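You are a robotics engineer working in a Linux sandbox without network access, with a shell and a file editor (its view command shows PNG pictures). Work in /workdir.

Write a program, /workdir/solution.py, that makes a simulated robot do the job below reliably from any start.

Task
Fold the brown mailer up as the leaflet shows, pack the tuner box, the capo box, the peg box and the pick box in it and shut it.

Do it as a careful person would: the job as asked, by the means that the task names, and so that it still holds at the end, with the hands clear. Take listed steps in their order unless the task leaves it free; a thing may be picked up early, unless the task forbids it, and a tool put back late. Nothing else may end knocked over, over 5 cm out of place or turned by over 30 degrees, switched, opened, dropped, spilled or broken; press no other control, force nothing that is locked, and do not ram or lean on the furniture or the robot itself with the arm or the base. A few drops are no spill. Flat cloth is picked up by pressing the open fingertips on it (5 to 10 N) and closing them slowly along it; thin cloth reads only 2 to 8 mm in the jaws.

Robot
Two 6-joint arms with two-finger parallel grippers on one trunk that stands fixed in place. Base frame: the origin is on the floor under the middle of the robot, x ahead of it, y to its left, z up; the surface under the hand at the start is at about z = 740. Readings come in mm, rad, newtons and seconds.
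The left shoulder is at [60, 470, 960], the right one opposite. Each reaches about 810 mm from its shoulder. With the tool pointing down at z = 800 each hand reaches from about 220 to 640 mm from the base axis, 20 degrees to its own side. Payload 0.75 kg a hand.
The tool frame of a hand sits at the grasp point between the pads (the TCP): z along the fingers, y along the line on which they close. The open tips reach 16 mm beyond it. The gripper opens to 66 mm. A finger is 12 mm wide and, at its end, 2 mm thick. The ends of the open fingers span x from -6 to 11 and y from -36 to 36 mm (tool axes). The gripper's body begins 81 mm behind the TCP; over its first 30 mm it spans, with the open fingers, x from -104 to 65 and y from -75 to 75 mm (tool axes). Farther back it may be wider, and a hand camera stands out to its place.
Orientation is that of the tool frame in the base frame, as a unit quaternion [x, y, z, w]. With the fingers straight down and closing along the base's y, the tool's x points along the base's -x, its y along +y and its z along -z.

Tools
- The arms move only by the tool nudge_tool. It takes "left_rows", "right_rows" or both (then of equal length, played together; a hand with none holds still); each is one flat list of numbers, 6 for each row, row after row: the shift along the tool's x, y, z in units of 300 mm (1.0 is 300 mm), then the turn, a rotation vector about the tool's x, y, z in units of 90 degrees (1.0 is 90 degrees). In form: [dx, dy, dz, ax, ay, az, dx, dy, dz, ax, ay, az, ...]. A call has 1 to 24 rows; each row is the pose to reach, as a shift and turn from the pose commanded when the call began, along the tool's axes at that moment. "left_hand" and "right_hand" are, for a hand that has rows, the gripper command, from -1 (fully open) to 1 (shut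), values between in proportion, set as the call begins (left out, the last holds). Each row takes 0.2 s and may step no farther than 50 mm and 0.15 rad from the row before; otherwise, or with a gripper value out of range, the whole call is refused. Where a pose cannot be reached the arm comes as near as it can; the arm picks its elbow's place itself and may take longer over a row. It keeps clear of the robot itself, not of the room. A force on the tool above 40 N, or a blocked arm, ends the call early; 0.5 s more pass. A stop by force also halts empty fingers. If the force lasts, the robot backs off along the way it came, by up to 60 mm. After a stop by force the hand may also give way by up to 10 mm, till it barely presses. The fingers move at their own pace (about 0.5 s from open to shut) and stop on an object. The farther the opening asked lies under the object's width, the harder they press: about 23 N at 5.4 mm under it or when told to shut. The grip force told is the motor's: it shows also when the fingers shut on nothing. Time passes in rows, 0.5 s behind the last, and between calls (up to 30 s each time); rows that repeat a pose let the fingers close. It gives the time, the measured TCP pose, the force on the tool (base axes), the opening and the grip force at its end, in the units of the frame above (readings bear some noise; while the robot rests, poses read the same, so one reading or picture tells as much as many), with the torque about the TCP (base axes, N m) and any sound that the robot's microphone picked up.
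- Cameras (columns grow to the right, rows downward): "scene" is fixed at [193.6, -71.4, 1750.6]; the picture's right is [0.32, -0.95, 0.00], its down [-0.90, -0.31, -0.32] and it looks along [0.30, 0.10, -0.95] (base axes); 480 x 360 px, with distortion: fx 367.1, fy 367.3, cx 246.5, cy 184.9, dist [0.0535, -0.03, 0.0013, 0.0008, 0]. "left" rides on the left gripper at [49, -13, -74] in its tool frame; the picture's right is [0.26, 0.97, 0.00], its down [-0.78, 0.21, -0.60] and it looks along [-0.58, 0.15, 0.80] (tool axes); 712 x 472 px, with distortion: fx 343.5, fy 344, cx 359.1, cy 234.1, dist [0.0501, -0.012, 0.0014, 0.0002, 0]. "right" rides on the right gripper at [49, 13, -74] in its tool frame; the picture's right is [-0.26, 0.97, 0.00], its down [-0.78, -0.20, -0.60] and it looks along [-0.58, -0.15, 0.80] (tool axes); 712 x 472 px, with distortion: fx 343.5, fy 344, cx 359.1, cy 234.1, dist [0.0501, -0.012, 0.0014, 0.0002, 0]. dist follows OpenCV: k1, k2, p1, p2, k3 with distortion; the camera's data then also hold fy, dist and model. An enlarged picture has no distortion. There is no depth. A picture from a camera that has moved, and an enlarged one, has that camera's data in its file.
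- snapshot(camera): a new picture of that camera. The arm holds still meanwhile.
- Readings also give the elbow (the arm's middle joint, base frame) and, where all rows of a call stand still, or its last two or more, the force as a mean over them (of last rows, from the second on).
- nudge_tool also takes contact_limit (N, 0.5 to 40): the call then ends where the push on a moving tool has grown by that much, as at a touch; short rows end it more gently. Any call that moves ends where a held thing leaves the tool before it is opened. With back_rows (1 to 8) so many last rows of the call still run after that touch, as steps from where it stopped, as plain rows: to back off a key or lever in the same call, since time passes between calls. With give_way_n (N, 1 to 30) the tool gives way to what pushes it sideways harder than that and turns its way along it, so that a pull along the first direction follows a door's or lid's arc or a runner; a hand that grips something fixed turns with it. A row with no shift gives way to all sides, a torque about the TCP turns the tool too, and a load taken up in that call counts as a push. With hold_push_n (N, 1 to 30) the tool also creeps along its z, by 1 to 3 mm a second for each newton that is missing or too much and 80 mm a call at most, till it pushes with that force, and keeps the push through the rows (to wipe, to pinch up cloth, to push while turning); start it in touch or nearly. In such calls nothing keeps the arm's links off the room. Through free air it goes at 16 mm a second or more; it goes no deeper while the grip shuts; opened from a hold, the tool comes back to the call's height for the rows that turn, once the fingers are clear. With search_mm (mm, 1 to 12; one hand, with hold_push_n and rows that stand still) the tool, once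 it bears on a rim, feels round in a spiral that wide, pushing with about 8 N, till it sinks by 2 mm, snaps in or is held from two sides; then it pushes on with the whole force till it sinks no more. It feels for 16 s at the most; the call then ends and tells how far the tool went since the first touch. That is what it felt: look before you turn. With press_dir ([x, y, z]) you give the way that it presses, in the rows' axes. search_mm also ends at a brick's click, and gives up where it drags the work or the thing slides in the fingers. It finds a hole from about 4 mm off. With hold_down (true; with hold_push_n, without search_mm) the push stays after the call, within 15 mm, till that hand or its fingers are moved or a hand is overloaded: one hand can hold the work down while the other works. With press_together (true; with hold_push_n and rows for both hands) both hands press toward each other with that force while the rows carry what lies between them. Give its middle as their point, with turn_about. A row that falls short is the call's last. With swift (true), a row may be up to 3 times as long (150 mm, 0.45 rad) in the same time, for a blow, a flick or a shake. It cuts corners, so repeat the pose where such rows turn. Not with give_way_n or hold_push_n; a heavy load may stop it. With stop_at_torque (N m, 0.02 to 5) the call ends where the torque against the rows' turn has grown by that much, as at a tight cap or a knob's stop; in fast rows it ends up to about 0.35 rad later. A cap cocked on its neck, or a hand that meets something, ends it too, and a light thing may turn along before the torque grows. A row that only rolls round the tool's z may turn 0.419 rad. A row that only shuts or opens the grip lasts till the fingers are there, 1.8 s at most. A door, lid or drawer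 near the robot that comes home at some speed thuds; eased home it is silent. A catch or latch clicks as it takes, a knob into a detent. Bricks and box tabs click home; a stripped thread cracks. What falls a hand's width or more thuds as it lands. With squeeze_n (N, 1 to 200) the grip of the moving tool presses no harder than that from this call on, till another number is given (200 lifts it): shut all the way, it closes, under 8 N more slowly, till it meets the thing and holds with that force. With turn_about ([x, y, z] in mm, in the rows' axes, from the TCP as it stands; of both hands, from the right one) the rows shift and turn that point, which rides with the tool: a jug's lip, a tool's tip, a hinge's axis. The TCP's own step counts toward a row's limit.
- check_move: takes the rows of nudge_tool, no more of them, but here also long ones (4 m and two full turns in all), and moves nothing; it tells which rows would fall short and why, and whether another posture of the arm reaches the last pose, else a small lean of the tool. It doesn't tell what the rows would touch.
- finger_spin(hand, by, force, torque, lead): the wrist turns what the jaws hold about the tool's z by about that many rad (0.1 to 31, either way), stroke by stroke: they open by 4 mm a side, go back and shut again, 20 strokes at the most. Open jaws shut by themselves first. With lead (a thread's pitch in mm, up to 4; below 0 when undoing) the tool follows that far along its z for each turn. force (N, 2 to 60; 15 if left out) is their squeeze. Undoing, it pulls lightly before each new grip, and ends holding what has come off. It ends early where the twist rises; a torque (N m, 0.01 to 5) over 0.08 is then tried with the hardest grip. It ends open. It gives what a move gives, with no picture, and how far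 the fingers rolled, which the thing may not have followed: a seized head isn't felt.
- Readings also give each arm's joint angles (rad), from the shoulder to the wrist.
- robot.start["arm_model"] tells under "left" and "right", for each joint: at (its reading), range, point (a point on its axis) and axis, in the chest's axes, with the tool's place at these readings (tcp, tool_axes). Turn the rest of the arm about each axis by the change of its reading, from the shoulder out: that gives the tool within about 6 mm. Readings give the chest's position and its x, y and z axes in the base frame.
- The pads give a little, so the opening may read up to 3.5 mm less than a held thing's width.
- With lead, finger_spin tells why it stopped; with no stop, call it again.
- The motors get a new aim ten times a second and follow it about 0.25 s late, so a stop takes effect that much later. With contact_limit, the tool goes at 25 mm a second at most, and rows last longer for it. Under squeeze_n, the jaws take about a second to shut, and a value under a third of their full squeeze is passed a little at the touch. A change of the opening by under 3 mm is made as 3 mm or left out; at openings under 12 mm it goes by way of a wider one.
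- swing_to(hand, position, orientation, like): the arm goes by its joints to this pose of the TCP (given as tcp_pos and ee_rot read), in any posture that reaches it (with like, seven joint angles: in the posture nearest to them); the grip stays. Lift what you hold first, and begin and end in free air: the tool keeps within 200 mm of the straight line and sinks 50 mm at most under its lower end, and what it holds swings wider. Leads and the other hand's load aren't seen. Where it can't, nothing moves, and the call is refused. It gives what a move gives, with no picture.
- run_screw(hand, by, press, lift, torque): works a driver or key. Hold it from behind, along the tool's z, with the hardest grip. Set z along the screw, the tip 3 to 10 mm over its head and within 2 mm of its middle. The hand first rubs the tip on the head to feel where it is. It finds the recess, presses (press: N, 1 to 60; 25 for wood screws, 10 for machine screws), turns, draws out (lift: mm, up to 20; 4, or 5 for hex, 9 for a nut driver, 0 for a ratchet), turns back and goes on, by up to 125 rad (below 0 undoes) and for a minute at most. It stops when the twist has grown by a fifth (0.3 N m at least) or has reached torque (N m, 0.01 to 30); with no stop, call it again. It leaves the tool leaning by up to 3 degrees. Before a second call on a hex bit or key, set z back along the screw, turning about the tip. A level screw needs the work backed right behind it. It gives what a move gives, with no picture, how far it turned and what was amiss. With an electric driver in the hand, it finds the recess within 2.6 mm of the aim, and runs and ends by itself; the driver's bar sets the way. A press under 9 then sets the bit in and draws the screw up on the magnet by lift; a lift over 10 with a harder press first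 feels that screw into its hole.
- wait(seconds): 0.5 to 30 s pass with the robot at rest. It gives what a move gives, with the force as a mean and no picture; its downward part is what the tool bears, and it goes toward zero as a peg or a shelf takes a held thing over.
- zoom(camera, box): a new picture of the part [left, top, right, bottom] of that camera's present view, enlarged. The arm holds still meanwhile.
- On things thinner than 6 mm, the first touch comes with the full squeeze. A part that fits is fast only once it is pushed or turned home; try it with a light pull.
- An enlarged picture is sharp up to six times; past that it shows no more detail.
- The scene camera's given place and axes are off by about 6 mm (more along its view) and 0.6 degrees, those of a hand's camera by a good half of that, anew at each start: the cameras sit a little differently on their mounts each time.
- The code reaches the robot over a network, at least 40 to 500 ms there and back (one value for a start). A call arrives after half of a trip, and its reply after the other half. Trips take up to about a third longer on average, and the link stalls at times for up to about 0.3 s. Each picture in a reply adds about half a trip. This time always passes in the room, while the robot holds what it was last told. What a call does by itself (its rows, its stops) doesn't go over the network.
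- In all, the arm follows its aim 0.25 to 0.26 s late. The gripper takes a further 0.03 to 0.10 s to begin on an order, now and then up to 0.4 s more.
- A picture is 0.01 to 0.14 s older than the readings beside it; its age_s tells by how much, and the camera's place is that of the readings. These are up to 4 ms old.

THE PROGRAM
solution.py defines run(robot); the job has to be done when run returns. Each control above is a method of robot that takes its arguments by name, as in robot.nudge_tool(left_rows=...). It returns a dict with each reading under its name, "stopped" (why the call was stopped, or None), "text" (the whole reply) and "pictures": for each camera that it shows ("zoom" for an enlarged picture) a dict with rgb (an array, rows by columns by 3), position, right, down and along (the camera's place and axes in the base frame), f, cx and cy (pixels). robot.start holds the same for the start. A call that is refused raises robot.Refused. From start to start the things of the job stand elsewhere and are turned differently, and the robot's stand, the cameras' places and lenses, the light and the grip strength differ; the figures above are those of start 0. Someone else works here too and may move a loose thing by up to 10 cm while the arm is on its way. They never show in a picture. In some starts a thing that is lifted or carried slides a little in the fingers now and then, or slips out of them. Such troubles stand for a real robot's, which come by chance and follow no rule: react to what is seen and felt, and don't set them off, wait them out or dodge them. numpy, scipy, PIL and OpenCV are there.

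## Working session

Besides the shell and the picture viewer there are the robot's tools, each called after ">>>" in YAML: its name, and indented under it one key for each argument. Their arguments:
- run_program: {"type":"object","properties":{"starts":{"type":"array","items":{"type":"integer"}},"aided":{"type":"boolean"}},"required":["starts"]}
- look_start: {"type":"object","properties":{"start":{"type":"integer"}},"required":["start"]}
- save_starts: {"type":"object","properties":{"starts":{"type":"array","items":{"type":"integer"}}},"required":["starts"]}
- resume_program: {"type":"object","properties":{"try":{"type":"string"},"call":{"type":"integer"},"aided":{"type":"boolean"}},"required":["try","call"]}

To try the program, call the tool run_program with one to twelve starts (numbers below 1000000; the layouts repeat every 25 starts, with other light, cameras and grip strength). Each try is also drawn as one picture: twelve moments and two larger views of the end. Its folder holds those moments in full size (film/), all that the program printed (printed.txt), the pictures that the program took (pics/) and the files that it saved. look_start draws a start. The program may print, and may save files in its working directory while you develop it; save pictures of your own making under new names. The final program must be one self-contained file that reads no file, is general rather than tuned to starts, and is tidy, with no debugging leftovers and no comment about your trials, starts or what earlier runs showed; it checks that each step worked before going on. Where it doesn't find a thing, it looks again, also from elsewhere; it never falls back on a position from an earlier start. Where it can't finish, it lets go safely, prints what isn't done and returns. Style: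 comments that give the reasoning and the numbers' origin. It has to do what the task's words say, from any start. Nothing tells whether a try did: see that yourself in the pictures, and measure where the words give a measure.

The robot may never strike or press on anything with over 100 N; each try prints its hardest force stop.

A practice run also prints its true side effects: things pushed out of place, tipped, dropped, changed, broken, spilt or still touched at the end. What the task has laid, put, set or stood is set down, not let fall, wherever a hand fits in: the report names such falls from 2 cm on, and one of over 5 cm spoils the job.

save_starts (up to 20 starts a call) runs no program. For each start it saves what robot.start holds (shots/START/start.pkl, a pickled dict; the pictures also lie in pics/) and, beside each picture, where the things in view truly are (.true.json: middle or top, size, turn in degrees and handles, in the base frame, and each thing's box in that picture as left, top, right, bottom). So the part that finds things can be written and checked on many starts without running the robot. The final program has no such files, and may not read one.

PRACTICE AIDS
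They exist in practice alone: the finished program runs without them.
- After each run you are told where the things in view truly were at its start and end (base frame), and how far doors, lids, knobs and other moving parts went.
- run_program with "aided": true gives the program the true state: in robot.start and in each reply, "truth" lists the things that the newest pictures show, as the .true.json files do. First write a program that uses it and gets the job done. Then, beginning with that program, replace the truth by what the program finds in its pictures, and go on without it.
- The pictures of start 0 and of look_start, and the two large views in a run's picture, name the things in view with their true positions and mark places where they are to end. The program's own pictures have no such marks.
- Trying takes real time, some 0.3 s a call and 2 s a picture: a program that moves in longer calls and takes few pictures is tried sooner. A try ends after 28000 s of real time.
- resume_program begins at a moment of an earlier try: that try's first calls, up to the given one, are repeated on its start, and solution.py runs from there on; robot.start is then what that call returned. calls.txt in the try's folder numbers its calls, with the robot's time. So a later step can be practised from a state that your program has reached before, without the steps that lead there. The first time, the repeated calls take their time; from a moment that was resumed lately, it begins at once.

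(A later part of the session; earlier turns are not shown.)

```bash
cd /workdir/w; cat src/a_geom.py src/b_arm.py src/c_model.py
```

```text
import re
from collections import namedtuple

import numpy as np
import cv2
from scipy.interpolate import interp1d
from scipy.ndimage import map_coordinates
from scipy.optimize import least_squares
from scipy.spatial.transform import Rotation

# --------------------------------------------------------------------------
# Small geometry helpers. Lengths are in mm throughout.
# --------------------------------------------------------------------------
TABLE = 740.0                          # height of the table top, from the task
UP = np.array([0.0, 0.0, 1.0])
MIRROR = np.diag([1.0, -1.0, 1.0])
LEFT, RIGHT = 1, -1                    # a side is the sign of y
HAND = {LEFT: 'left', RIGHT: 'right'}


class Trouble(Exception):
    """A step could not be done; the text says which."""


def sin(deg):
    return np.sin(np.radians(deg))


def cos(deg):
    return np.cos(np.radians(deg))


def unit(v):
    v = np.asarray(v, float)
    return v / np.linalg.norm(v)


def rot(v):
    """Rotation matrix of a rotation vector."""
    return cv2.Rodrigues(np.asarray(v, float))[0]


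def rotvec(R):
    return Rotation.from_matrix(R).as_rotvec()


def rot_y(a):
    c, s = np.cos(a), np.sin(a)
    return np.array([[c, 0, s], [0, 1, 0], [-s, 0, c]])


def rot_z(a):
    c, s = np.cos(a), np.sin(a)
    return np.array([[c, -s, 0], [s, c, 0], [0, 0, 1]])


def wrap(a):
    return (a + np.pi) % (2 * np.pi) - np.pi


def frame(z, y):
    """Tool axes with the fingers along z, closing as nearly along y as can be."""
    z = unit(z)
    y = unit(y - z * np.dot(y, z))
    return np.column_stack([np.cross(y, z), y, z])


from a_geom import *
# --------------------------------------------------------------------------
# Kinematics. Link lengths and ranges are those of robot.start["arm_model"];
# its third joint never moves and is left out.
# --------------------------------------------------------------------------
LOW = np.array([-3.054, -1.815, 0.035, -3.054, -1.832, -3.054])
HIGH = np.array([3.054, 1.222, 3.107, 3.054, 2.199, 3.054])
WRIST_DOWN = np.array([0, 0, 0, 0, 1.5, 0])      # picks the unflipped wrist
DOWN = frame(-UP, [0, 1, 0])

# A joint stops short of its aim by its friction (rad), and sags by its load
# (rad per mm of lever). Both are added to every command, which brings the
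# fingertips from about 8 mm to about 1.5 mm of the wanted path.
FRICTION = np.array([2.7, 11.5, 6.5, 2.5, 2.5, 2.5]) * 1e-3
SAG = np.array([0, 38, 24, 25, 25, 0]) * 1e-6
# Stiffness of the joints (N mm per rad), from the force read against their lag.
STIFFNESS = np.array([65, 200, 190, 15, 45, 10]) * 1e3
NO_PUSH = np.zeros(3)


def shoulder(side):
    return np.array([60.0, 470.0 * side, 960.0])


def chain(side, q):
    """Points on the joint axes, the axes, and the pose of the TCP."""
    s, top = -side, shoulder(side)
    waist = rot_z(s * q[0])
    upper = waist @ rot_y(q[1])
    fore = upper @ rot_y(q[2])
    rolled = fore @ rot_z(s * q[3])
    tool = rolled @ rot_y(q[4]) @ rot_z(s * q[5])
    elbow = top + upper @ [60, 0, 300]
    wrist = elbow + 300 * fore[:, 2]
    points = np.array([top, top, elbow, elbow, wrist, wrist])
    axes = np.array([s * UP, waist[:, 1], waist[:, 1], s * fore[:, 2], rolled[:, 1], s * tool[:, 2]])
    return points, axes, wrist + 200 * tool[:, 2], tool


def forward(side, q):
    return chain(side, q)[2:]


def postures(side, p, R):
    """Both wrist postures that give the pose, with the elbow up."""
    s, w = -side, p - 200 * R[:, 2] - shoulder(side)
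    upper, bend = np.hypot(60, 300), np.arctan2(60, 300)
    c = (w @ w - upper ** 2 - 300 ** 2) / (600 * upper)
    if abs(c) > 1:
        return []
    e = np.arccos(c)
    q0 = np.arctan2(w[1], w[0])
    q1 = np.arctan2(np.hypot(w[0], w[1]), w[2]) - np.arctan2(300 * np.sin(e), upper + 300 * c) - bend
    M = (rot_z(q0) @ rot_y(q1 + e + bend)).T @ R
    q3, q4, q5 = np.arctan2(M[1, 2], M[0, 2]), np.arccos(np.clip(M[2, 2], -1, 1)), np.arctan2(M[2, 1], -M[2, 0])
    return [np.array([s * q0, q1, e + bend, s * q3, q4, s * q5]),
            np.array([s * q0, q1, e + bend, wrap(s * q3 + np.pi), -q4, wrap(s * q5 + np.pi)])]


def lead(side, q, push=NO_PUSH):
    """How far the command has to lead the joints to bear the arm's weight and push (N) with the fingertips."""
    points, axes, tcp, tool = chain(side, q)
    load = np.array([tcp, points[4], tcp, tcp, tcp, tcp])
    return (SAG * np.cross(axes, load - points)[:, 2]
            + np.cross(axes, tcp + 16 * tool[:, 2] - points) @ push / STIFFNESS)


def joint_line(start, end, count=60):
    """Joints turning evenly, but the two rolls wait while the wrist is stretched: there a pose doesn't tell them apart."""
    line = np.linspace(start, end, count)
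    progress = np.r_[0, np.cumsum(np.clip(np.abs(line[1:, 4]) - 0.2, 1e-3, 0.3))]
    line[:, [3, 5]] = start[[3, 5]] + np.outer(progress / progress[-1], (end - start)[[3, 5]])
    return line


# What calibration finds for an arm, and how large each part may be: joint zeros
# (rad), the shoulder's place (mm) and lean (rad), the camera's place and turn.
ERROR_SPREAD = np.array([0.02, 0.01, 0.015, 0.05, 0.04, 0.05, 3, 3, 3, 0.007, 0.007,
                         3, 3, 3, 0.005, 0.005, 0.005])


Pose = namedtuple('Pose', 'p R push', defaults=[NO_PUSH])
PARKED = {side: Pose(np.array([290.0, 390.0 * side, 1010.0]), DOWN) for side in HAND}


def between(a, b, t):
    a, b = Pose(*a), Pose(*b)
    return Pose(a.p + t * (b.p - a.p), a.R @ rot(t * rotvec(a.R.T @ b.R)), a.push + t * (b.push - a.push))


def steps_between(a, b, step, turn):
    """Rows needed at `step` mm, `turn` rad and 6 N a row."""
    a, b = Pose(*a), Pose(*b)
    return 1 + int(max(np.linalg.norm(b.p - a.p) / step, np.linalg.norm(rotvec(a.R.T @ b.R)) / turn,
                       np.linalg.norm(b.push - a.push) / 6))


def moved(pose, by, push=NO_PUSH):
    return Pose(pose[0] + by, pose[1], push)


def withdrawn(pose, by):
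    """The pose drawn back along the fingers."""
    return moved(pose, -by * pose[1][:, 2])


class Arm:
    """One arm: its readings, its last command and its calibration."""

    def __init__(self, side, start):
        self.side, self.name = side, HAND[side]
        self.errors = np.zeros(len(ERROR_SPREAD))
        self.read(start)
        self.wanted = self.q.copy()             # what the joints should read
        self.push = NO_PUSH
        self.command = self.q + lead(side, self.q)
        self.in_step = False                    # is `command` known exactly?
        picture = start['pictures'][self.name]
        p, R = forward(side, self.q)
        view = np.column_stack([picture['right'], picture['down'], picture['along']])
        self.mount = R.T @ (picture['position'] - p), Rotation.from_matrix(R.T @ view).as_matrix()

    def read(self, reply):
        """Take the readings; the TCP reading refines the rounded joint angles."""
        q = np.delete(np.array(reply[self.name + '_joint angles']), 2)
        p = np.array(reply[self.name + '_tcp_pos'])
        R = Rotation.from_quat(reply[self.name + '_ee_rot']).as_matrix()
        points, axes, tcp, tool = chain(self.side, q)
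        J = np.vstack([np.cross(axes, tcp - points).T, 100 * axes.T, 30 * np.eye(6)])
        miss = np.r_[p - tcp, 100 * rotvec(R @ tool.T), np.zeros(6)]
        self.q = q + np.linalg.lstsq(J, miss, rcond=None)[0]
        self.width, self.squeeze = reply[self.name + '_width'], reply[self.name + '_grip_force']
        self.force = np.array(reply[self.name + '_wrist_force'])

    def pose(self, q=None, errors=None):
        """Where the TCP truly is at these joint readings (by default the present ones)."""
        errors = self.errors if errors is None else errors
        p, R = forward(self.side, (self.q if q is None else q) + errors[:6])
        lean, top = rot([*errors[9:11], 0]), shoulder(self.side)
        return lean @ (p - top) + top + errors[6:9], lean @ R

    def aim(self):
        """Where the TCP was last sent."""
        return Pose(*self.pose(self.wanted), self.push)

    def postures(self, pose):
        """All joint readings within range that put the TCP at a true pose."""
        lean, top = rot([*self.errors[9:11], 0]).T, shoulder(self.side)
        found = postures(self.side, lean @ (pose[0] - top - self.errors[6:9]) + top, lean @ pose[1])
        found = [q - self.errors[:6] for q in found]
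        return [q for q in found if (q > LOW + 0.03).all() and (q < HIGH - 0.03).all()]

    def joints_for(self, pose, near=WRIST_DOWN):
        """The posture nearest to `near`, or None if the pose is out of reach."""
        return min(self.postures(pose), key=lambda q: np.abs(q - near).sum(), default=None)

    def follow(self, q, pose):
        """The joints at a pose close to that of q."""
        found = self.joints_for(pose, q)
        if found is None or np.abs(found - q).max() > 1:
            raise Trouble('the %s hand cannot reach %s' % (self.name, np.round(pose[0])))
        return found

    def can_follow(self, q, way):
        """Can the arm go straight through these poses, when it is at the first with the joints q?"""
        try:
            for a, b in zip(way, way[1:]):
                for t in np.linspace(0, 1, 1 + steps_between(a, b, 15, 0.07))[1:]:
                    q = self.follow(q, between(a, b, t))
        except Trouble:
            return False
        return True

    def posture_for(self, way):
        """The nearest posture at the first pose from which the arm can follow all the others, or None."""
        starts = sorted(self.postures(way[0]), key=lambda q: np.abs(q - self.wanted).sum() + abs(q[3]))
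        return next((q for q in starts if self.can_follow(q, way)), None)

    def camera(self, picture, q=None, errors=None):
        """The picture with its camera put where it truly was."""
        errors = self.errors if errors is None else errors
        p, R = self.pose(q, errors)
        view = R @ rot(errors[14:]) @ self.mount[1]
        return dict(picture, position=p + R @ (self.mount[0] + errors[11:14]),
                    right=view[:, 0], down=view[:, 1], along=view[:, 2])


class Arms:
    """Moves both arms along true paths. A `ways` maps a side to its poses."""

    def __init__(self, robot):
        self.robot = robot
        self.arm = {side: Arm(side, robot.start) for side in HAND}
        self.heard = []

    def take(self, reply):
        for arm in self.arm.values():
            arm.read(reply)
        self.heard += re.findall(r'\w+', ' '.join(re.findall(r'heard: (.*)', reply['text'])))
        return reply

    def synchronise(self, arm):
        """Rows count from the last command, which is never reported; swing_to sets it outright."""
        p, R = forward(arm.side, arm.command)
        try:
            self.take(self.robot.swing_to(hand=arm.name, position=p.tolist(), orientation=Rotation.from_matrix(R).as_quat().tolist(),
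                                          like=np.insert(arm.command, 2, 0).tolist()))
            arm.in_step = True
        except self.robot.Refused:
            arm.in_step = False

    def send(self, paths, **options):
        """Run paths of (joints, push), one entry a row. Returns the rows done and why it stopped, or None."""
        count = max(len(path) for path in paths.values())
        plans = {}
        for side, path in paths.items():
            path = [(self.arm[side].wanted, self.arm[side].push), *path, *[path[-1]] * (count + 2 - len(path))]
            aims = np.array([q + lead(side, q, push) for q, push in path])
            way = np.clip(np.diff(aims, axis=0) / 3e-4, -1, 1)
            way[-2] = way[-3]                   # push till the joints are there, then relax
            plans[side] = [(*step, aim + FRICTION * w) for step, aim, w in zip(path[1:], aims[1:], way)]
        for part in np.array_split(np.arange(count + 2), (count + 25) // 24):
            for side, plan in plans.items():
                arm = self.arm[side]
                p0, R0 = forward(side, arm.command)
                poses = [forward(side, plan[i][2]) for i in part]
                rows = [np.r_[R0.T @ (p - p0) / 300, rotvec(R0.T @ R) / (np.pi / 2)] for p, R in poses]
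                options[arm.name + '_rows'] = np.concatenate(rows).tolist()
            reply = self.take(self.robot.nudge_tool(**options))
            stopped = reply['stopped'] or ('out of reach' in reply['text'] and 'a row fell short')
            if stopped:
                for arm in self.arm.values():   # a stop drops the commands of both arms
                    arm.wanted, arm.push, arm.command = arm.q, NO_PUSH, arm.q + lead(arm.side, arm.q)
                for arm in self.arm.values():
                    self.synchronise(arm)
                row = re.search(r'row (\d+)', stopped)
                return part[0] + (int(row.group(1)) - 1 if row else 0), stopped
            for side, plan in plans.items():
                self.arm[side].wanted, self.arm[side].push, self.arm[side].command = plan[part[-1]]
        return count, None

    def play(self, paths, jaws=None, **options):
        """Like send, but goes on after a force stop that happens on the path.

        The force read includes up to 20 N of joint friction, so a firm press can trip the limit."""
        for side, width in (jaws or {}).items():
            options[HAND[side] + '_hand'] = float(np.clip(1 - width / 33, -1, 1))
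        holding = {side: [(arm.wanted, arm.push)] for side, arm in self.arm.items() if arm.push.any()}
        for _ in range(3):
            done, stopped = self.send(paths, **options)
            if not stopped:
                return
            paths = {side: path[max(0, min(done - 1, len(path) - 1)):] for side, path in {**holding, **paths}.items()}
            off = max(np.linalg.norm(forward(side, path[0][0])[0] - forward(side, self.arm[side].q)[0]) for side, path in paths.items())
            if 'left the tool' in stopped and off < 25:
                continue                        # a panel that springs away from the jaws counts as lost, too
            if 'force' not in stopped or off > 15 or not holding and not any(path[0][1].any() for path in paths.values()):
                break
            paths = {side: [(path[0][0], 0.4 * path[0][1])] + [(q, 0.85 * push) for q, push in path] for side, path in paths.items()}
        raise Trouble('the move was stopped: ' + stopped)

    def move(self, ways, step=10.0, turn=0.07, **options):
        """Go straight through the poses, `step` mm and `turn` rad a row at most."""
        now = {side: self.arm[side].aim() for side in ways}
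        paths = {side: [(self.arm[side].wanted, self.arm[side].push)] for side in ways}
        for k in range(max(len(way) for way in ways.values())):
            goal = {side: way[min(k, len(way) - 1)] for side, way in ways.items()}
            n = max(steps_between(now[side], goal[side], step, turn) for side in ways)
            for side, path in paths.items():
                for t in np.arange(1, n + 1) / n:
                    pose = between(now[side], goal[side], t)
                    path.append((self.arm[side].follow(path[-1][0], pose), pose.push))
            now = goal
        self.play({side: path[1:] for side, path in paths.items()}, **options)

    def free_line(self, arm, goal):
        return joint_line(arm.wanted, goal)

    def swing(self, ways, **options):
        """Go through free air to the first pose of each way, in a posture that allows the rest of it."""
        goals = {side: self.arm[side].posture_for(way) for side, way in ways.items()}
        for side, q in goals.items():
            if q is None:
                raise Trouble('the %s hand cannot work at %s' % (HAND[side], np.round(ways[side][0][0])))
        lines = {side: self.free_line(self.arm[side], q) for side, q in goals.items()}
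        # A row may step 50 mm and 0.15 rad; the rest is left for the friction term.
        rows = 0
        for side, line in lines.items():
            poses = [forward(side, q) for q in line]
            rows = np.maximum(rows, [max(np.linalg.norm(a[0] - b[0]) / 32, np.linalg.norm(rotvec(a[1].T @ b[1])) / 0.11, jump / 0.2)
                                     for a, b, jump in zip(poses, poses[1:], np.abs(np.diff(line, axis=0)).max(1))])
        rows = np.r_[0, np.cumsum(rows + 1e-6)]
        at = np.linspace(0, rows[-1], 2 + int(rows[-1]))[1:]
        self.play({side: [(q, NO_PUSH) for q in interp1d(rows, line, axis=0)(at)] for side, line in lines.items()}, **options)
        for side, q in goals.items():
            arm = self.arm[side]
            if not arm.in_step or np.abs(arm.q - q).max() > 0.5:
                self.synchronise(arm)

    def grip(self, jaws, **options):
        """Set the openings (mm) and give the fingers time to get there."""
        self.play({side: [(self.arm[side].wanted, self.arm[side].push)] * 3 for side in jaws}, jaws, **options)

    def park(self, *sides):
        """Take the hands up and out of the scene camera's view of the work."""
        self.swing({side: [PARKED[side]] for side in sides or HAND})

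from b_arm import *
# --------------------------------------------------------------------------
# The mailer. Its own axes: origin in the middle of the floor panel, u toward
# the lid, v to the left, z up from the table. The outlines were measured on
# pictures of the flat blank. A fold angle is 0 when flat, 90 when made.
# --------------------------------------------------------------------------
CARD = 3.0                     # thickness
HINGE_Z = CARD / 2             # creases lie in the card's middle plane
WALL_U = 55.5                  # creases of the front and back wall
EAR_V, OUTER_V, TOP_V, INNER_V, EDGE_V = 90.0, 93.3, 150.4, 157.0, 211.3
LID_U, FLAP_U, WING_V = 112.3, 218.5, 82.1
TAG = {LEFT: 'L', RIGHT: 'R'}


def make_panels():
    """name -> (parent, point on the crease, crease axis, flat outline)."""
    def flip(points, su, sv):
        return [(su * u, sv * v) for u, v in points]

    def strip(u0, u1, v0, v1):
        return [(-u0, v0), (u0, v0), (u1, v1), (-u1, v1)]

    notch = [(-112 + 11 * sin(a), 11 * cos(a)) for a in range(0, 181, 45)]
    flap = [(FLAP_U, 76.8), (249.5, 76.8), (259.5, 74.1), (266.8, 66.8), (269.5, 56.8)]
    ear = [(58.8, EAR_V), (58.8, 137), (62, 140.2), (94.5, 140.2), (108, 116), (110.5, EAR_V)]
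    wing = [(114.8, WING_V), (118, 95), (128, 108), (143, 120), (160, 129.2), (196, 129.2), (212.5, WING_V)]
    panels = {
        'floor': (None, None, None, strip(WALL_U, WALL_U, -OUTER_V, OUTER_V)),
        'front': ('floor', (-WALL_U, 0), (0, 1),
                  [(-WALL_U, -EAR_V), (-WALL_U, EAR_V), (-112, EAR_V)] + notch + [(-112, -EAR_V)]),
        'back': ('floor', (WALL_U, 0), (0, -1), [(WALL_U, -EAR_V), (WALL_U, EAR_V), (LID_U, EAR_V), (LID_U, -EAR_V)]),
        'lid': ('back', (LID_U, 0), (0, -1), [(LID_U, -WING_V), (LID_U, WING_V), (FLAP_U, WING_V), (FLAP_U, -WING_V)]),
        'flap': ('lid', (FLAP_U, 0), (0, -1), flap + flip(flap[::-1], 1, -1)),
    }
    for s, t in TAG.items():
        panels['backear' + t] = ('back', (0, EAR_V * s), (s, 0), flip(ear, 1, s))
        panels['frontear' + t] = ('front', (0, EAR_V * s), (s, 0), flip(ear, -1, s))
        panels['outer' + t] = ('floor', (0, OUTER_V * s), (s, 0), strip(56.5, 56.5, OUTER_V * s, TOP_V * s))
        panels['top' + t] = ('outer' + t, (0, TOP_V * s), (s, 0), strip(53, 52.6, TOP_V * s, INNER_V * s))
        panels['inner' + t] = ('top' + t, (0, INNER_V * s), (s, 0), strip(52.6, 49.6, INNER_V * s, EDGE_V * s))
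        panels['wing' + t] = ('lid', (0, WING_V * s), (s, 0), flip(wing, 1, s))
    return panels


PANELS = make_panels()


class Mailer(dict):
    """The mailer's state: x, y (mm) and yaw (degrees) of its floor, how far the floor is
    tipped up about its front crease, and every fold angle."""

    def __missing__(self, name):
        return 0.0

    def but(self, **changes):
        return Mailer(self, **changes)

    def axes(self):
        return rot_z(np.radians(self['yaw'])) @ rot_y(-np.radians(self['tipped']))

    def point(self, uvz):
        front = np.array([self['x'] - WALL_U * cos(self['yaw']), self['y'] - WALL_U * sin(self['yaw']), TABLE])
        return (np.asarray(uvz, float) + [WALL_U, 0, 0]) @ self.axes().T + front

    def local(self, p):
        return (p - self.point([0, 0, 0])) @ self.axes()

    def placed(self):
        """name -> (R, t) that take flat coordinates, z from the middle plane, to the room."""
        out = {'floor': (self.axes(), self.point([0, 0, HINGE_Z]))}
        for name, (parent, at, axis, _) in PANELS.items():
            if parent:
                R, t = out[parent]
                fold, at = rot(np.radians(self[name]) * np.array([*axis, 0.0])), np.array([*at, 0.0])
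                out[name] = R @ fold, t + R @ (at - fold @ at)
        return out

    def tcp(self, side, uvz, R, tip, push=NO_PUSH):
        """The TCP pose that puts the tool point `tip` at uvz.

        All is given as for the left hand, and mirrored for the right one."""
        p = np.asarray(uvz, float) - R @ tip
        if side == RIGHT:
            p, R, push = MIRROR @ p, MIRROR @ R @ MIRROR, MIRROR @ push
        return Pose(self.point(p), self.axes() @ R, self.axes() @ push)

    def riding(self, side, panel, uv, R, tip, push=NO_PUSH):
        """Like tcp, but the place and R are given on a panel of the flat blank and fold with it."""
        turn, shift = self.placed()[panel + TAG[side] * (panel not in PANELS)]
        flip = np.eye(3) if side == LEFT else MIRROR
        return Pose(turn @ flip @ (np.array([*uv, 0.0]) - R @ tip) + shift, turn @ flip @ R @ flip, push)
```

```bash
cd /workdir/w; cat src/d_see.py src/e_look.py
```

```text
from c_model import *
# --------------------------------------------------------------------------
# Seeing the mailer. Its faces are brown; the table is grey and its cut edges
# are nearly black, so red minus blue drops to nothing along its outline.
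# --------------------------------------------------------------------------


def project(camera, points):
    d = np.asarray(points, float) - camera['position']
    z = np.maximum(d @ camera['along'], 1.0)
    x, y = d @ camera['right'] / z, d @ camera['down'] / z
    if camera.get('dist') is not None:
        k1, k2, p1, p2, k3 = camera['dist']
        r2 = np.minimum(x * x + y * y, 3.0)
        g = 1 + k1 * r2 + k2 * r2 ** 2 + k3 * r2 ** 3
        x, y = (x * g + 2 * p1 * x * y + p2 * (r2 + 2 * x * x),
                y * g + p1 * (r2 + 2 * y * y) + 2 * p2 * x * y)
    return np.stack([camera['f'] * x + camera['cx'], camera.get('fy', camera['f']) * y + camera['cy']], -1)


def view_axes(camera):
    return np.column_stack([camera['right'], camera['down'], camera['along']])


def shifted(camera, by):
    """The camera moved by by[:3] (mm) and turned by by[3:] (rad)."""
    view = rot(by[3:]) @ view_axes(camera)
    return dict(camera, position=camera['position'] + by[:3], right=view[:, 0], down=view[:, 1], along=view[:, 2])


def sample(image, pixels, outside=0.0):
    return map_coordinates(image, [pixels[..., 1], pixels[..., 0]], order=1, cval=outside)


def table_colour(rgb):
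    """The table is the commonest of the bright things that are least brown."""
    f = cv2.GaussianBlur(rgb.astype(np.float32), (0, 0), 1.5)
    grey, warmth = f.mean(2), np.log((f[..., 0] + 4) / (f[..., 2] + 4))
    bright = grey > 0.6 * np.percentile(grey, 90)
    return np.median(f[bright & (warmth < np.percentile(warmth[bright], 10) + 0.1)], 0)


class Sight:
    """A picture with its true camera, its colours taken relative to the table's."""

    def __init__(self, camera, white=None):
        self.camera = camera
        white = table_colour(camera['rgb']) if white is None else white
        self.colour = cv2.GaussianBlur(camera['rgb'].astype(np.float32), (0, 0), 0.7) / white.astype(np.float32)
        self.brown = self.colour[..., 0] - self.colour[..., 2]
        # The arms are the only broad dark grey things; what they hide counts neither way.
        dark = (self.colour.mean(2) < 0.42) & (self.brown < 0.05)
        arms = cv2.morphologyEx(dark.astype(np.uint8), cv2.MORPH_OPEN, np.ones((9, 9), np.uint8))
        self.brown[cv2.dilate(arms, np.ones((7, 7), np.uint8)) > 0] = np.nan


def make_marks(spacing=4.0):
    """Points along all panel borders: panel number, flat place, outward normal."""
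    marks, fences = [], []
    for number, (_, _, _, outline) in enumerate(PANELS.values()):
        outline = np.array(outline, np.float32)
        if cv2.contourArea(outline, True) < 0:
            outline = outline[::-1]
        for a, b in zip(outline, np.roll(outline, -1, 0)):
            length = np.linalg.norm(b - a)
            t, n = (b - a) / length, int((length - 3) / spacing)
            marks += [(number, *(a + t * (1.5 + (k + 0.5) / n * (length - 3))), 0, t[1], -t[0], 0) for k in range(n)]
        hull = cv2.convexHull(outline)[:, 0].astype(float)
        sides = np.roll(hull, -1, 0) - hull
        normals = sides[:, ::-1] * [1, -1] / np.linalg.norm(sides, axis=1)[:, None]
        fences.append((normals, (normals * hull).sum(1)))
    marks = np.array(marks, float)
    return marks[:, 0].astype(int), marks[:, 1:4], marks[:, 4:7], fences


MARK_PANEL, MARK_AT, MARK_OUT, FENCES = make_marks()


def panel_poses(mailer):
    placed = mailer.placed().values()
    return np.array([R for R, _ in placed]), np.array([t for _, t in placed])


def first_hit(poses, eye, targets):
    """For rays from the eye: how far along (1 is the target) a card face is met, and whose."""
    nearest, whose = np.full(len(targets), np.inf), np.full(len(targets), -1)
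    for number, (R, t, (normals, limits)) in enumerate(zip(*poses, FENCES)):
        start, ray = (eye - t) @ R, (targets - eye) @ R
        far = (np.sign(start[2]) * CARD / 2 - start[2]) / (ray[:, 2] + 1e-12)
        hit = (far > 0) & (far < nearest) & ((start[:2] + far[:, None] * ray[:, :2]) @ normals.T < limits).all(1)
        nearest[hit], whose[hit] = far[hit], number
    return nearest, whose


class Border:
    """The marks at which a camera sees a brown face end, for one state of the mailer."""

    def __init__(self, mailer, camera):
        poses = panel_poses(mailer)
        R, t = poses[0][MARK_PANEL], poses[1][MARK_PANEL]
        eye, normal = camera['position'], R[:, :, 2]
        flat = MARK_AT + np.outer(np.sign(((eye - t) * normal).sum(1)), UP) * CARD / 2
        at, out = np.einsum('nij,nj->ni', R, flat) + t, np.einsum('nij,nj->ni', R, MARK_OUT)
        distance = np.linalg.norm(at - eye, axis=1)
        ray, pixel = (at - eye) / distance[:, None], distance / camera['f']
        across = np.cross(np.cross(normal, out), ray)
        across /= np.linalg.norm(across, axis=1)[:, None]
        across *= np.sign((across * out).sum(1))[:, None]
        step = across * pixel[:, None]
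        seen = (first_hit(poses, eye, at - 0.5 * step)[1] == MARK_PANEL) & (first_hit(poses, eye, at - 3 * step)[1] >= 0)
        # Just outside there has to be no other face, or else the panel's own dark cut edge.
        band = -CARD * np.sign(flat[:, 2]) * (normal * across).sum(1) / pixel
        beyond = np.minimum(first_hit(poses, eye, at + step)[0], first_hit(poses, eye, at + 3 * step)[0])
        keep = seen & (np.isinf(beyond) | (band > 1.8) & ((beyond - 1) * distance > 6))
        self.panel, self.flat, self.at = MARK_PANEL[keep], flat[keep], at[keep]
        self.pixels = project(camera, self.at)
        self.normals = project(camera, self.at + step[keep]) - self.pixels
        along = project(camera, self.at + np.cross(normal, out)[keep]) - self.pixels
        along /= np.linalg.norm(along, axis=1)[:, None]
        self.normals -= along * (self.normals * along).sum(1)[:, None]
        self.normals /= np.linalg.norm(self.normals, axis=1)[:, None]

    def points(self, mailer):
        R, t = panel_poses(mailer)
        return np.einsum('nij,nj->ni', R[self.panel], self.flat) + t[self.panel]

    def match(self, sight, reach):
        """Search `reach` pixels either way. Returns the pixels found, which were, and which were in view."""
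        steps = np.arange(-reach - 2, reach + 2.01, 0.5)
        brown = sample(sight.brown, self.pixels[:, None] + steps[None, :, None] * self.normals[:, None], np.nan)
        inner, outer = brown[:, :-8], np.minimum(brown[:, 8:], brown[:, 6:-2])
        drop = np.nan_to_num(brown[:, 2:-6] - brown[:, 6:-2])
        score = drop * ((outer < 0.55 * inner) & (inner > 0.05)) * (1 - 0.3 * (steps[4:-4] / reach) ** 2)
        rows, best = np.arange(len(score)), score.argmax(1)
        k = np.clip(best, 1, score.shape[1] - 2)
        a, b, c = drop[rows, k - 1], drop[rows, k], drop[rows, k + 1]
        offset = steps[4 + k] + 0.5 * np.clip((a - c) / (2 * (a - 2 * b + c) - 1e-9), -1, 1)
        found = (k == best) & (score[rows, k] > 0.025)
        return self.pixels + offset[:, None] * self.normals, found, np.isfinite(brown[:, len(steps) // 2])


def robust_step(misses, x, spread, scale):
    """One Gauss-Newton step on pixel misses, with a prior of the given spread round 0."""
    e = misses(x)
    J = np.column_stack([(misses(x + d) - e) / d.sum() for d in np.diag(spread * 0.01)])
    weights = 1 / (1 + (e / scale) ** 2)
    H = J.T @ (J * weights[:, None]) + np.diag(spread ** -2.0)
    return x - np.linalg.solve(H, J.T @ (weights * e) + x / spread ** 2), H


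def locate_camera(sight, mailer):
    """Where a camera stood, from its view of the flat blank: (camera, information matrix) or None."""
    told = sight.camera
    # An arm's pose is off by up to 6 degrees: first try picture shifts and rolls that large.
    mask = cv2.GaussianBlur(np.nan_to_num(np.clip(sight.brown / 0.2, 0, 1) * 2 - 1), (0, 0), 3)
    shifts = np.mgrid[-60:61:6, -60:61:6].reshape(2, -1).T
    best, x = -np.inf, np.zeros(6)
    for roll in np.radians(np.arange(-8, 9, 2)):
        border = Border(mailer, shifted(told, np.r_[0, 0, 0, roll * told['along']]))
        at = border.pixels + shifts[:, None]
        score = (sample(mask, at - 5 * border.normals) - sample(mask, at + 5 * border.normals)).sum(1)
        if score.max() > best:
            best, (du, dv) = score.max(), 0.85 * shifts[score.argmax()] / told['f']
            x[3:] = roll * told['along'] + dv * told['right'] - du * told['down']
    for reach in (20, 12, 8, 5, 4, 3):
        border = Border(mailer, shifted(told, x))
        pixels, found, in_view = border.match(sight, reach)
        if found.sum() < 60:
            return None

        def misses(by):
            return ((project(shifted(told, by), border.at) - pixels) * border.normals).sum(1)[found]

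        for _ in range(3):
            x, H = robust_step(misses, x, np.array([15, 15, 15, 0.1, 0.1, 0.1]), max(0.7, reach / 6))
    if (np.abs(misses(x)) < 1).sum() < 0.7 * in_view.sum():
        return None
    return shifted(told, x), H


def refine(sights, mailer, spread, reaches=(8, 5, 3, 3)):
    """Fit the named parts of the state; `spread` tells how far each may be off."""
    names, x = list(spread), np.zeros(len(spread))

    def state(by):
        return mailer.but(**{name: mailer[name] + d for name, d in zip(names, by)})

    for reach in reaches:
        borders = [Border(state(x), sight.camera) for sight in sights]
        matches = [border.match(sight, reach) for border, sight in zip(borders, sights)]

        def misses(by):
            return np.concatenate([((project(s.camera, b.points(state(by))) - m[0]) * b.normals).sum(1)[m[1]]
                                   for s, b, m in zip(sights, borders, matches)])

        for _ in range(2):
            x, _ = robust_step(misses, x, np.array(list(spread.values()), float), max(0.7, reach / 5))
    return state(x)


def agreement(sights, mailer, names=PANELS):
    """How many border marks of these panels are in view, and the share of them that is seen in place."""
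    numbers = [list(PANELS).index(name) for name in names]
    hits = total = 0
    for sight in sights:
        border = Border(mailer, sight.camera)
        pixels, found, in_view = border.match(sight, 3)
        mine = np.isin(border.panel, numbers) & in_view
        hits += (mine & found & (np.linalg.norm(pixels - border.pixels, axis=1) < 1.5)).sum()
        total += mine.sum()
    return total, hits / max(total, 1)


from d_see import *
# --------------------------------------------------------------------------
# Looking and calibrating.
# --------------------------------------------------------------------------
POSE = ('x', 'y', 'yaw')

# Views of the flat blank for calibration, as for the left hand: lean of the
# fingers toward the robot and toward the other side (as slopes), roll (rad),
# the camera's distance, and how far left of the middle it looks. They differ
# in every joint and span the postures in which the hands then work.
CALIBRATION_VIEWS = ((0, 0.35, 0, 330, 60), (-0.1, 0.5, 1.5, 280, 30), (0, 1.2, 1.5, 260, 90),
                     (0, 1.4, 0, 260, 90), (0.3, 1.0, 0.4, 260, 20), (-0.5, 0.9, -1.3, 260, 60),
                     (0.3, 0.3, -1.2, 280, 110), (-0.6, 0.1, 2.4, 260, 110))


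def find_blank(sight):
    """The flat blank anywhere within reach, by matching its shape on a map of the table."""
    cell, reach = 4.0, 75                       # mm; cells from the middle to the farthest corner
    xs, ys = np.arange(-100, 900, cell), np.arange(-600, 600, cell)
    ground = np.stack([*np.meshgrid(xs, ys, indexing='ij'), np.full((len(xs), len(ys)), TABLE)], -1)
    brown = sample(sight.brown, project(sight.camera, ground), np.nan)
    brown = np.nan_to_num(np.clip(brown / 0.2, 0, 1) * 2 - 1).astype(np.float32)
    best = -np.inf, None
    for yaw in range(-180, 180, 4):
        shape = np.zeros((2 * reach + 1,) * 2, np.uint8)
        for _, _, _, outline in PANELS.values():
            corners = np.array(outline) @ rot_z(np.radians(yaw))[:2, :2].T / cell + reach
            cv2.fillPoly(shape, [np.round(corners[:, ::-1]).astype(np.int32)], 1)
        # Only a band each side of the outline counts, so the wooden floor gains nothing.
        brush = np.ones((7, 7), np.uint8)
        pattern = 2.0 * shape - cv2.erode(shape, brush) - cv2.dilate(shape, brush)
        score = cv2.matchTemplate(brown, pattern.astype(np.float32), cv2.TM_CCORR)
        i, j = np.unravel_index(score.argmax(), score.shape)
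        if score[i, j] > best[0]:
            best = score[i, j], Mailer(x=xs[i + reach], y=ys[j + reach], yaw=float(yaw))
    return refine([sight], best[1], dict(x=10, y=10, yaw=5))


# Corners of the open hand in the tool's axes: fingers, cross bar, and the two cameras.
HAND_POINTS = np.array([(x, y * s, z) for s in (1, -1) for xs, y, z in (
    ((-4, 9), 36, 16), ((-13, 18), 48, -12), ((-22, 27), 61, -39), ((-24, 24), 77, -76),
    ((66,), 29, -66), ((-104,), 24, -95), ((-104,), 24, -150)) for x in xs], float)
DECK_X, DECK_Z = 175.0, 833.0          # the edge of the robot's own deck


def card_points(mailer):
    """Points all over the panels: every third border mark, and the same drawn halfway in."""
    R, t = panel_poses(mailer)
    middles = np.array([[*np.mean(panel[3], axis=0), 0] for panel in PANELS.values()])
    number, border = np.tile(MARK_PANEL[::3], 2), MARK_AT[::3]
    flat = np.vstack([border, (border + middles[MARK_PANEL[::3]]) / 2])
    return np.einsum('nij,nj->ni', R[number], flat) + t[number]


def hand_gap(pose, width, points):
    """About how far a hand, opened this wide, is from these points, the table and the deck."""
    x, y, z = ((points - pose[0]) @ pose[1]).T
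    y, behind = np.abs(y), 16 - z
    parts = ([np.abs(x - 2.5) - 6.5 - 0.33 * behind, y - width / 2 - 2.5 - 0.46 * np.minimum(behind, 66), -behind, behind - 90],
             [np.abs(x) - 32, y - 77, 90 - behind, behind - 240], [np.abs(x + 19) - 85, y - 29, 82 - behind, behind - 170])
    corners = pose[0] + HAND_POINTS @ pose[1].T
    return min(min(np.max(part, axis=0).min() for part in parts), corners[:, 2].min() - TABLE - 15,
               np.maximum(corners[:, 0] - DECK_X, corners[:, 2] - DECK_Z).min())


class Eyes(Arms):
    """The arms with their cameras and what is known of the mailer."""

    def __init__(self, robot):
        super().__init__(robot)
        self.scene = dict(robot.start['pictures']['scene'])
        self.scene_error = np.zeros(6)
        self.mailer = None

    def free_line(self, arm, goal):
        """Straight in the joints if that clears the mailer; else from above, or by way of the parking place."""
        if self.mailer is None:
            return joint_line(arm.wanted, goal, 120)
        points, start, options = card_points(self.mailer), arm.wanted, []

        def gap(q):
            return hand_gap(arm.pose(q), max(arm.width, 30), points)

        def raised(q, by):
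            return arm.joints_for(moved(arm.pose(q), by * UP), q)

        parked, enough = arm.joints_for(PARKED[arm.side]), min(15, gap(start) - 2, gap(goal) - 2)
        for via in ([], [raised(goal, 60)], [raised(start, 60)], [raised(start, 60), raised(goal, 60)],
                    [parked], [parked, raised(goal, 60)], [raised(start, 60), parked, raised(goal, 60)]):
            if all(q is not None for q in via):
                stops = [start, *via, goal]
                line = np.vstack([joint_line(a, b, 120 // (len(via) + 1)) for a, b in zip(stops, stops[1:])])
                options.append((min(map(gap, line[::2])), line))
                if options[-1][0] >= enough:
                    break
        return max(options, key=lambda option: option[0])[1]

    def overview(self):
        return Sight(shifted(self.robot.snapshot(camera='scene')['pictures']['scene'], self.scene_error))

    def close_view(self, points):
        """An enlarged scene picture that just holds these points."""
        pixels = project(shifted(self.scene, self.scene_error), points)
        size = np.array(self.scene['rgb'].shape[1::-1], float)
        middle = (pixels.max(0) + pixels.min(0)) / 2
        half = size / 2 * np.clip(((np.ptp(pixels, axis=0) + 12) / size).max(), 1 / 6, 1)
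        middle = np.clip(middle, half, size - half)
        box = [int(round(v)) for v in (*(middle - half), *(middle + half))]
        return Sight(shifted(self.robot.zoom(camera='scene', box=box)['pictures']['zoom'], self.scene_error))

    def mailer_view(self, mailer=None, names=PANELS):
        placed = (mailer or self.mailer).placed()
        return self.close_view([placed[n][0] @ [*p, 0] + placed[n][1] for n in names for p in PANELS[n][3]])

    def hand_view(self, side):
        arm = self.arm[side]
        return Sight(arm.camera(self.robot.snapshot(camera=arm.name)['pictures'][arm.name]))

    def look_for_blank(self):
        """Find the flat blank with the scene camera. Returns the close view too."""
        for _ in range(3):
            rough = find_blank(self.overview())
            sight = self.mailer_view(rough)
            located = locate_camera(sight, rough)
            if located:
                return refine([sight], rough, dict(x=10, y=10, yaw=5)), sight
            self.park()
        raise Trouble('the flat mailer was not found')

    def calibration_views(self, side, blank):
        arm, views = self.arm[side], []
        for back, across, roll, distance, v in CALIBRATION_VIEWS:
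            R = frame([-back, -side * across, -1], [0, 1, 0]) @ rot_z(side * roll)
            eye = blank.point([20, 0, 0]) + [0, side * v, 0] - distance * R @ unit([-0.35, 0, 0.93])
            eye[0] = max(eye[0], 270)           # off the robot's deck
            p = eye - R @ arm.mount[0]
            p[2] = max(p[2], TABLE + 100)
            while (q := arm.joints_for((p, R))) is None or q[2] < 0.6:
                p += [-3, 10 * side, 0]         # back toward the shoulder till the elbow is bent
                if abs(p[1]) > 400:
                    break
            else:
                self.swing({side: [(p, R)]})
                sight = self.hand_view(side)
                located = locate_camera(sight, blank)
                if located:
                    # Edge noise of half a pixel, plus what the arm model can't explain.
                    spread = np.linalg.inv(located[1]) / 4 + np.diag([0.3] * 3 + [0.001] * 3) ** 2
                    views.append((arm, arm.q.copy(), located[0], np.linalg.cholesky(np.linalg.inv(spread)).T))
        self.park(side)
        return views

    def calibrate(self):
        """Use the flat blank as a target to find the errors of both arms and all cameras."""
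        n = len(ERROR_SPREAD)
        spread = np.r_[ERROR_SPREAD, ERROR_SPREAD, 12, 12, 0.02]
        for _ in range(4):
            blank, sight = self.look_for_blank()
            views = {side: self.calibration_views(side, blank) for side in HAND}
            after, _ = self.look_for_blank()
            if max(abs(after[k] - blank[k]) for k in POSE) > 1 or min(map(len, views.values())) < 5:
                continue                        # it was moved meanwhile, or badly seen
            middle = blank.point([0, 0, 0])

            def corrected(camera, x):
                """A camera located against the blank, when the blank truly lies x[-3:] farther."""
                lever = camera['position'] - middle
                return shifted(camera, np.r_[rot_z(x[-1]) @ lever - lever + [x[-3], x[-2], 0], 0, 0, x[-1]])

            def misses(x):
                out = [x / spread]
                for arm, q, located, weight in views[LEFT] + views[RIGHT]:
                    model = arm.camera({}, q, x[:n] if arm.side == LEFT else x[n:2 * n])
                    seen = corrected(located, x)
                    out.append(weight @ np.r_[model['position'] - seen['position'],
                                              rotvec(view_axes(model) @ view_axes(seen).T)])
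                return np.concatenate(out)

            fit = least_squares(misses, 0 * spread, x_scale=spread, loss='soft_l1', f_scale=3, max_nfev=12)
            if np.median(np.abs(fit.fun[len(spread):])) > 2:
                continue
            x = fit.x
            self.arm[LEFT].errors, self.arm[RIGHT].errors = x[:n], x[n:2 * n]
            seen, told = corrected(locate_camera(sight, blank)[0], x), sight.camera
            self.scene_error = np.r_[seen['position'] - told['position'], rotvec(view_axes(seen) @ view_axes(told).T)]
            self.mailer = blank.but(x=blank['x'] + x[-3], y=blank['y'] + x[-2], yaw=blank['yaw'] + np.degrees(x[-1]))
            return
        raise Trouble('the arms could not be calibrated on the flat mailer')
```

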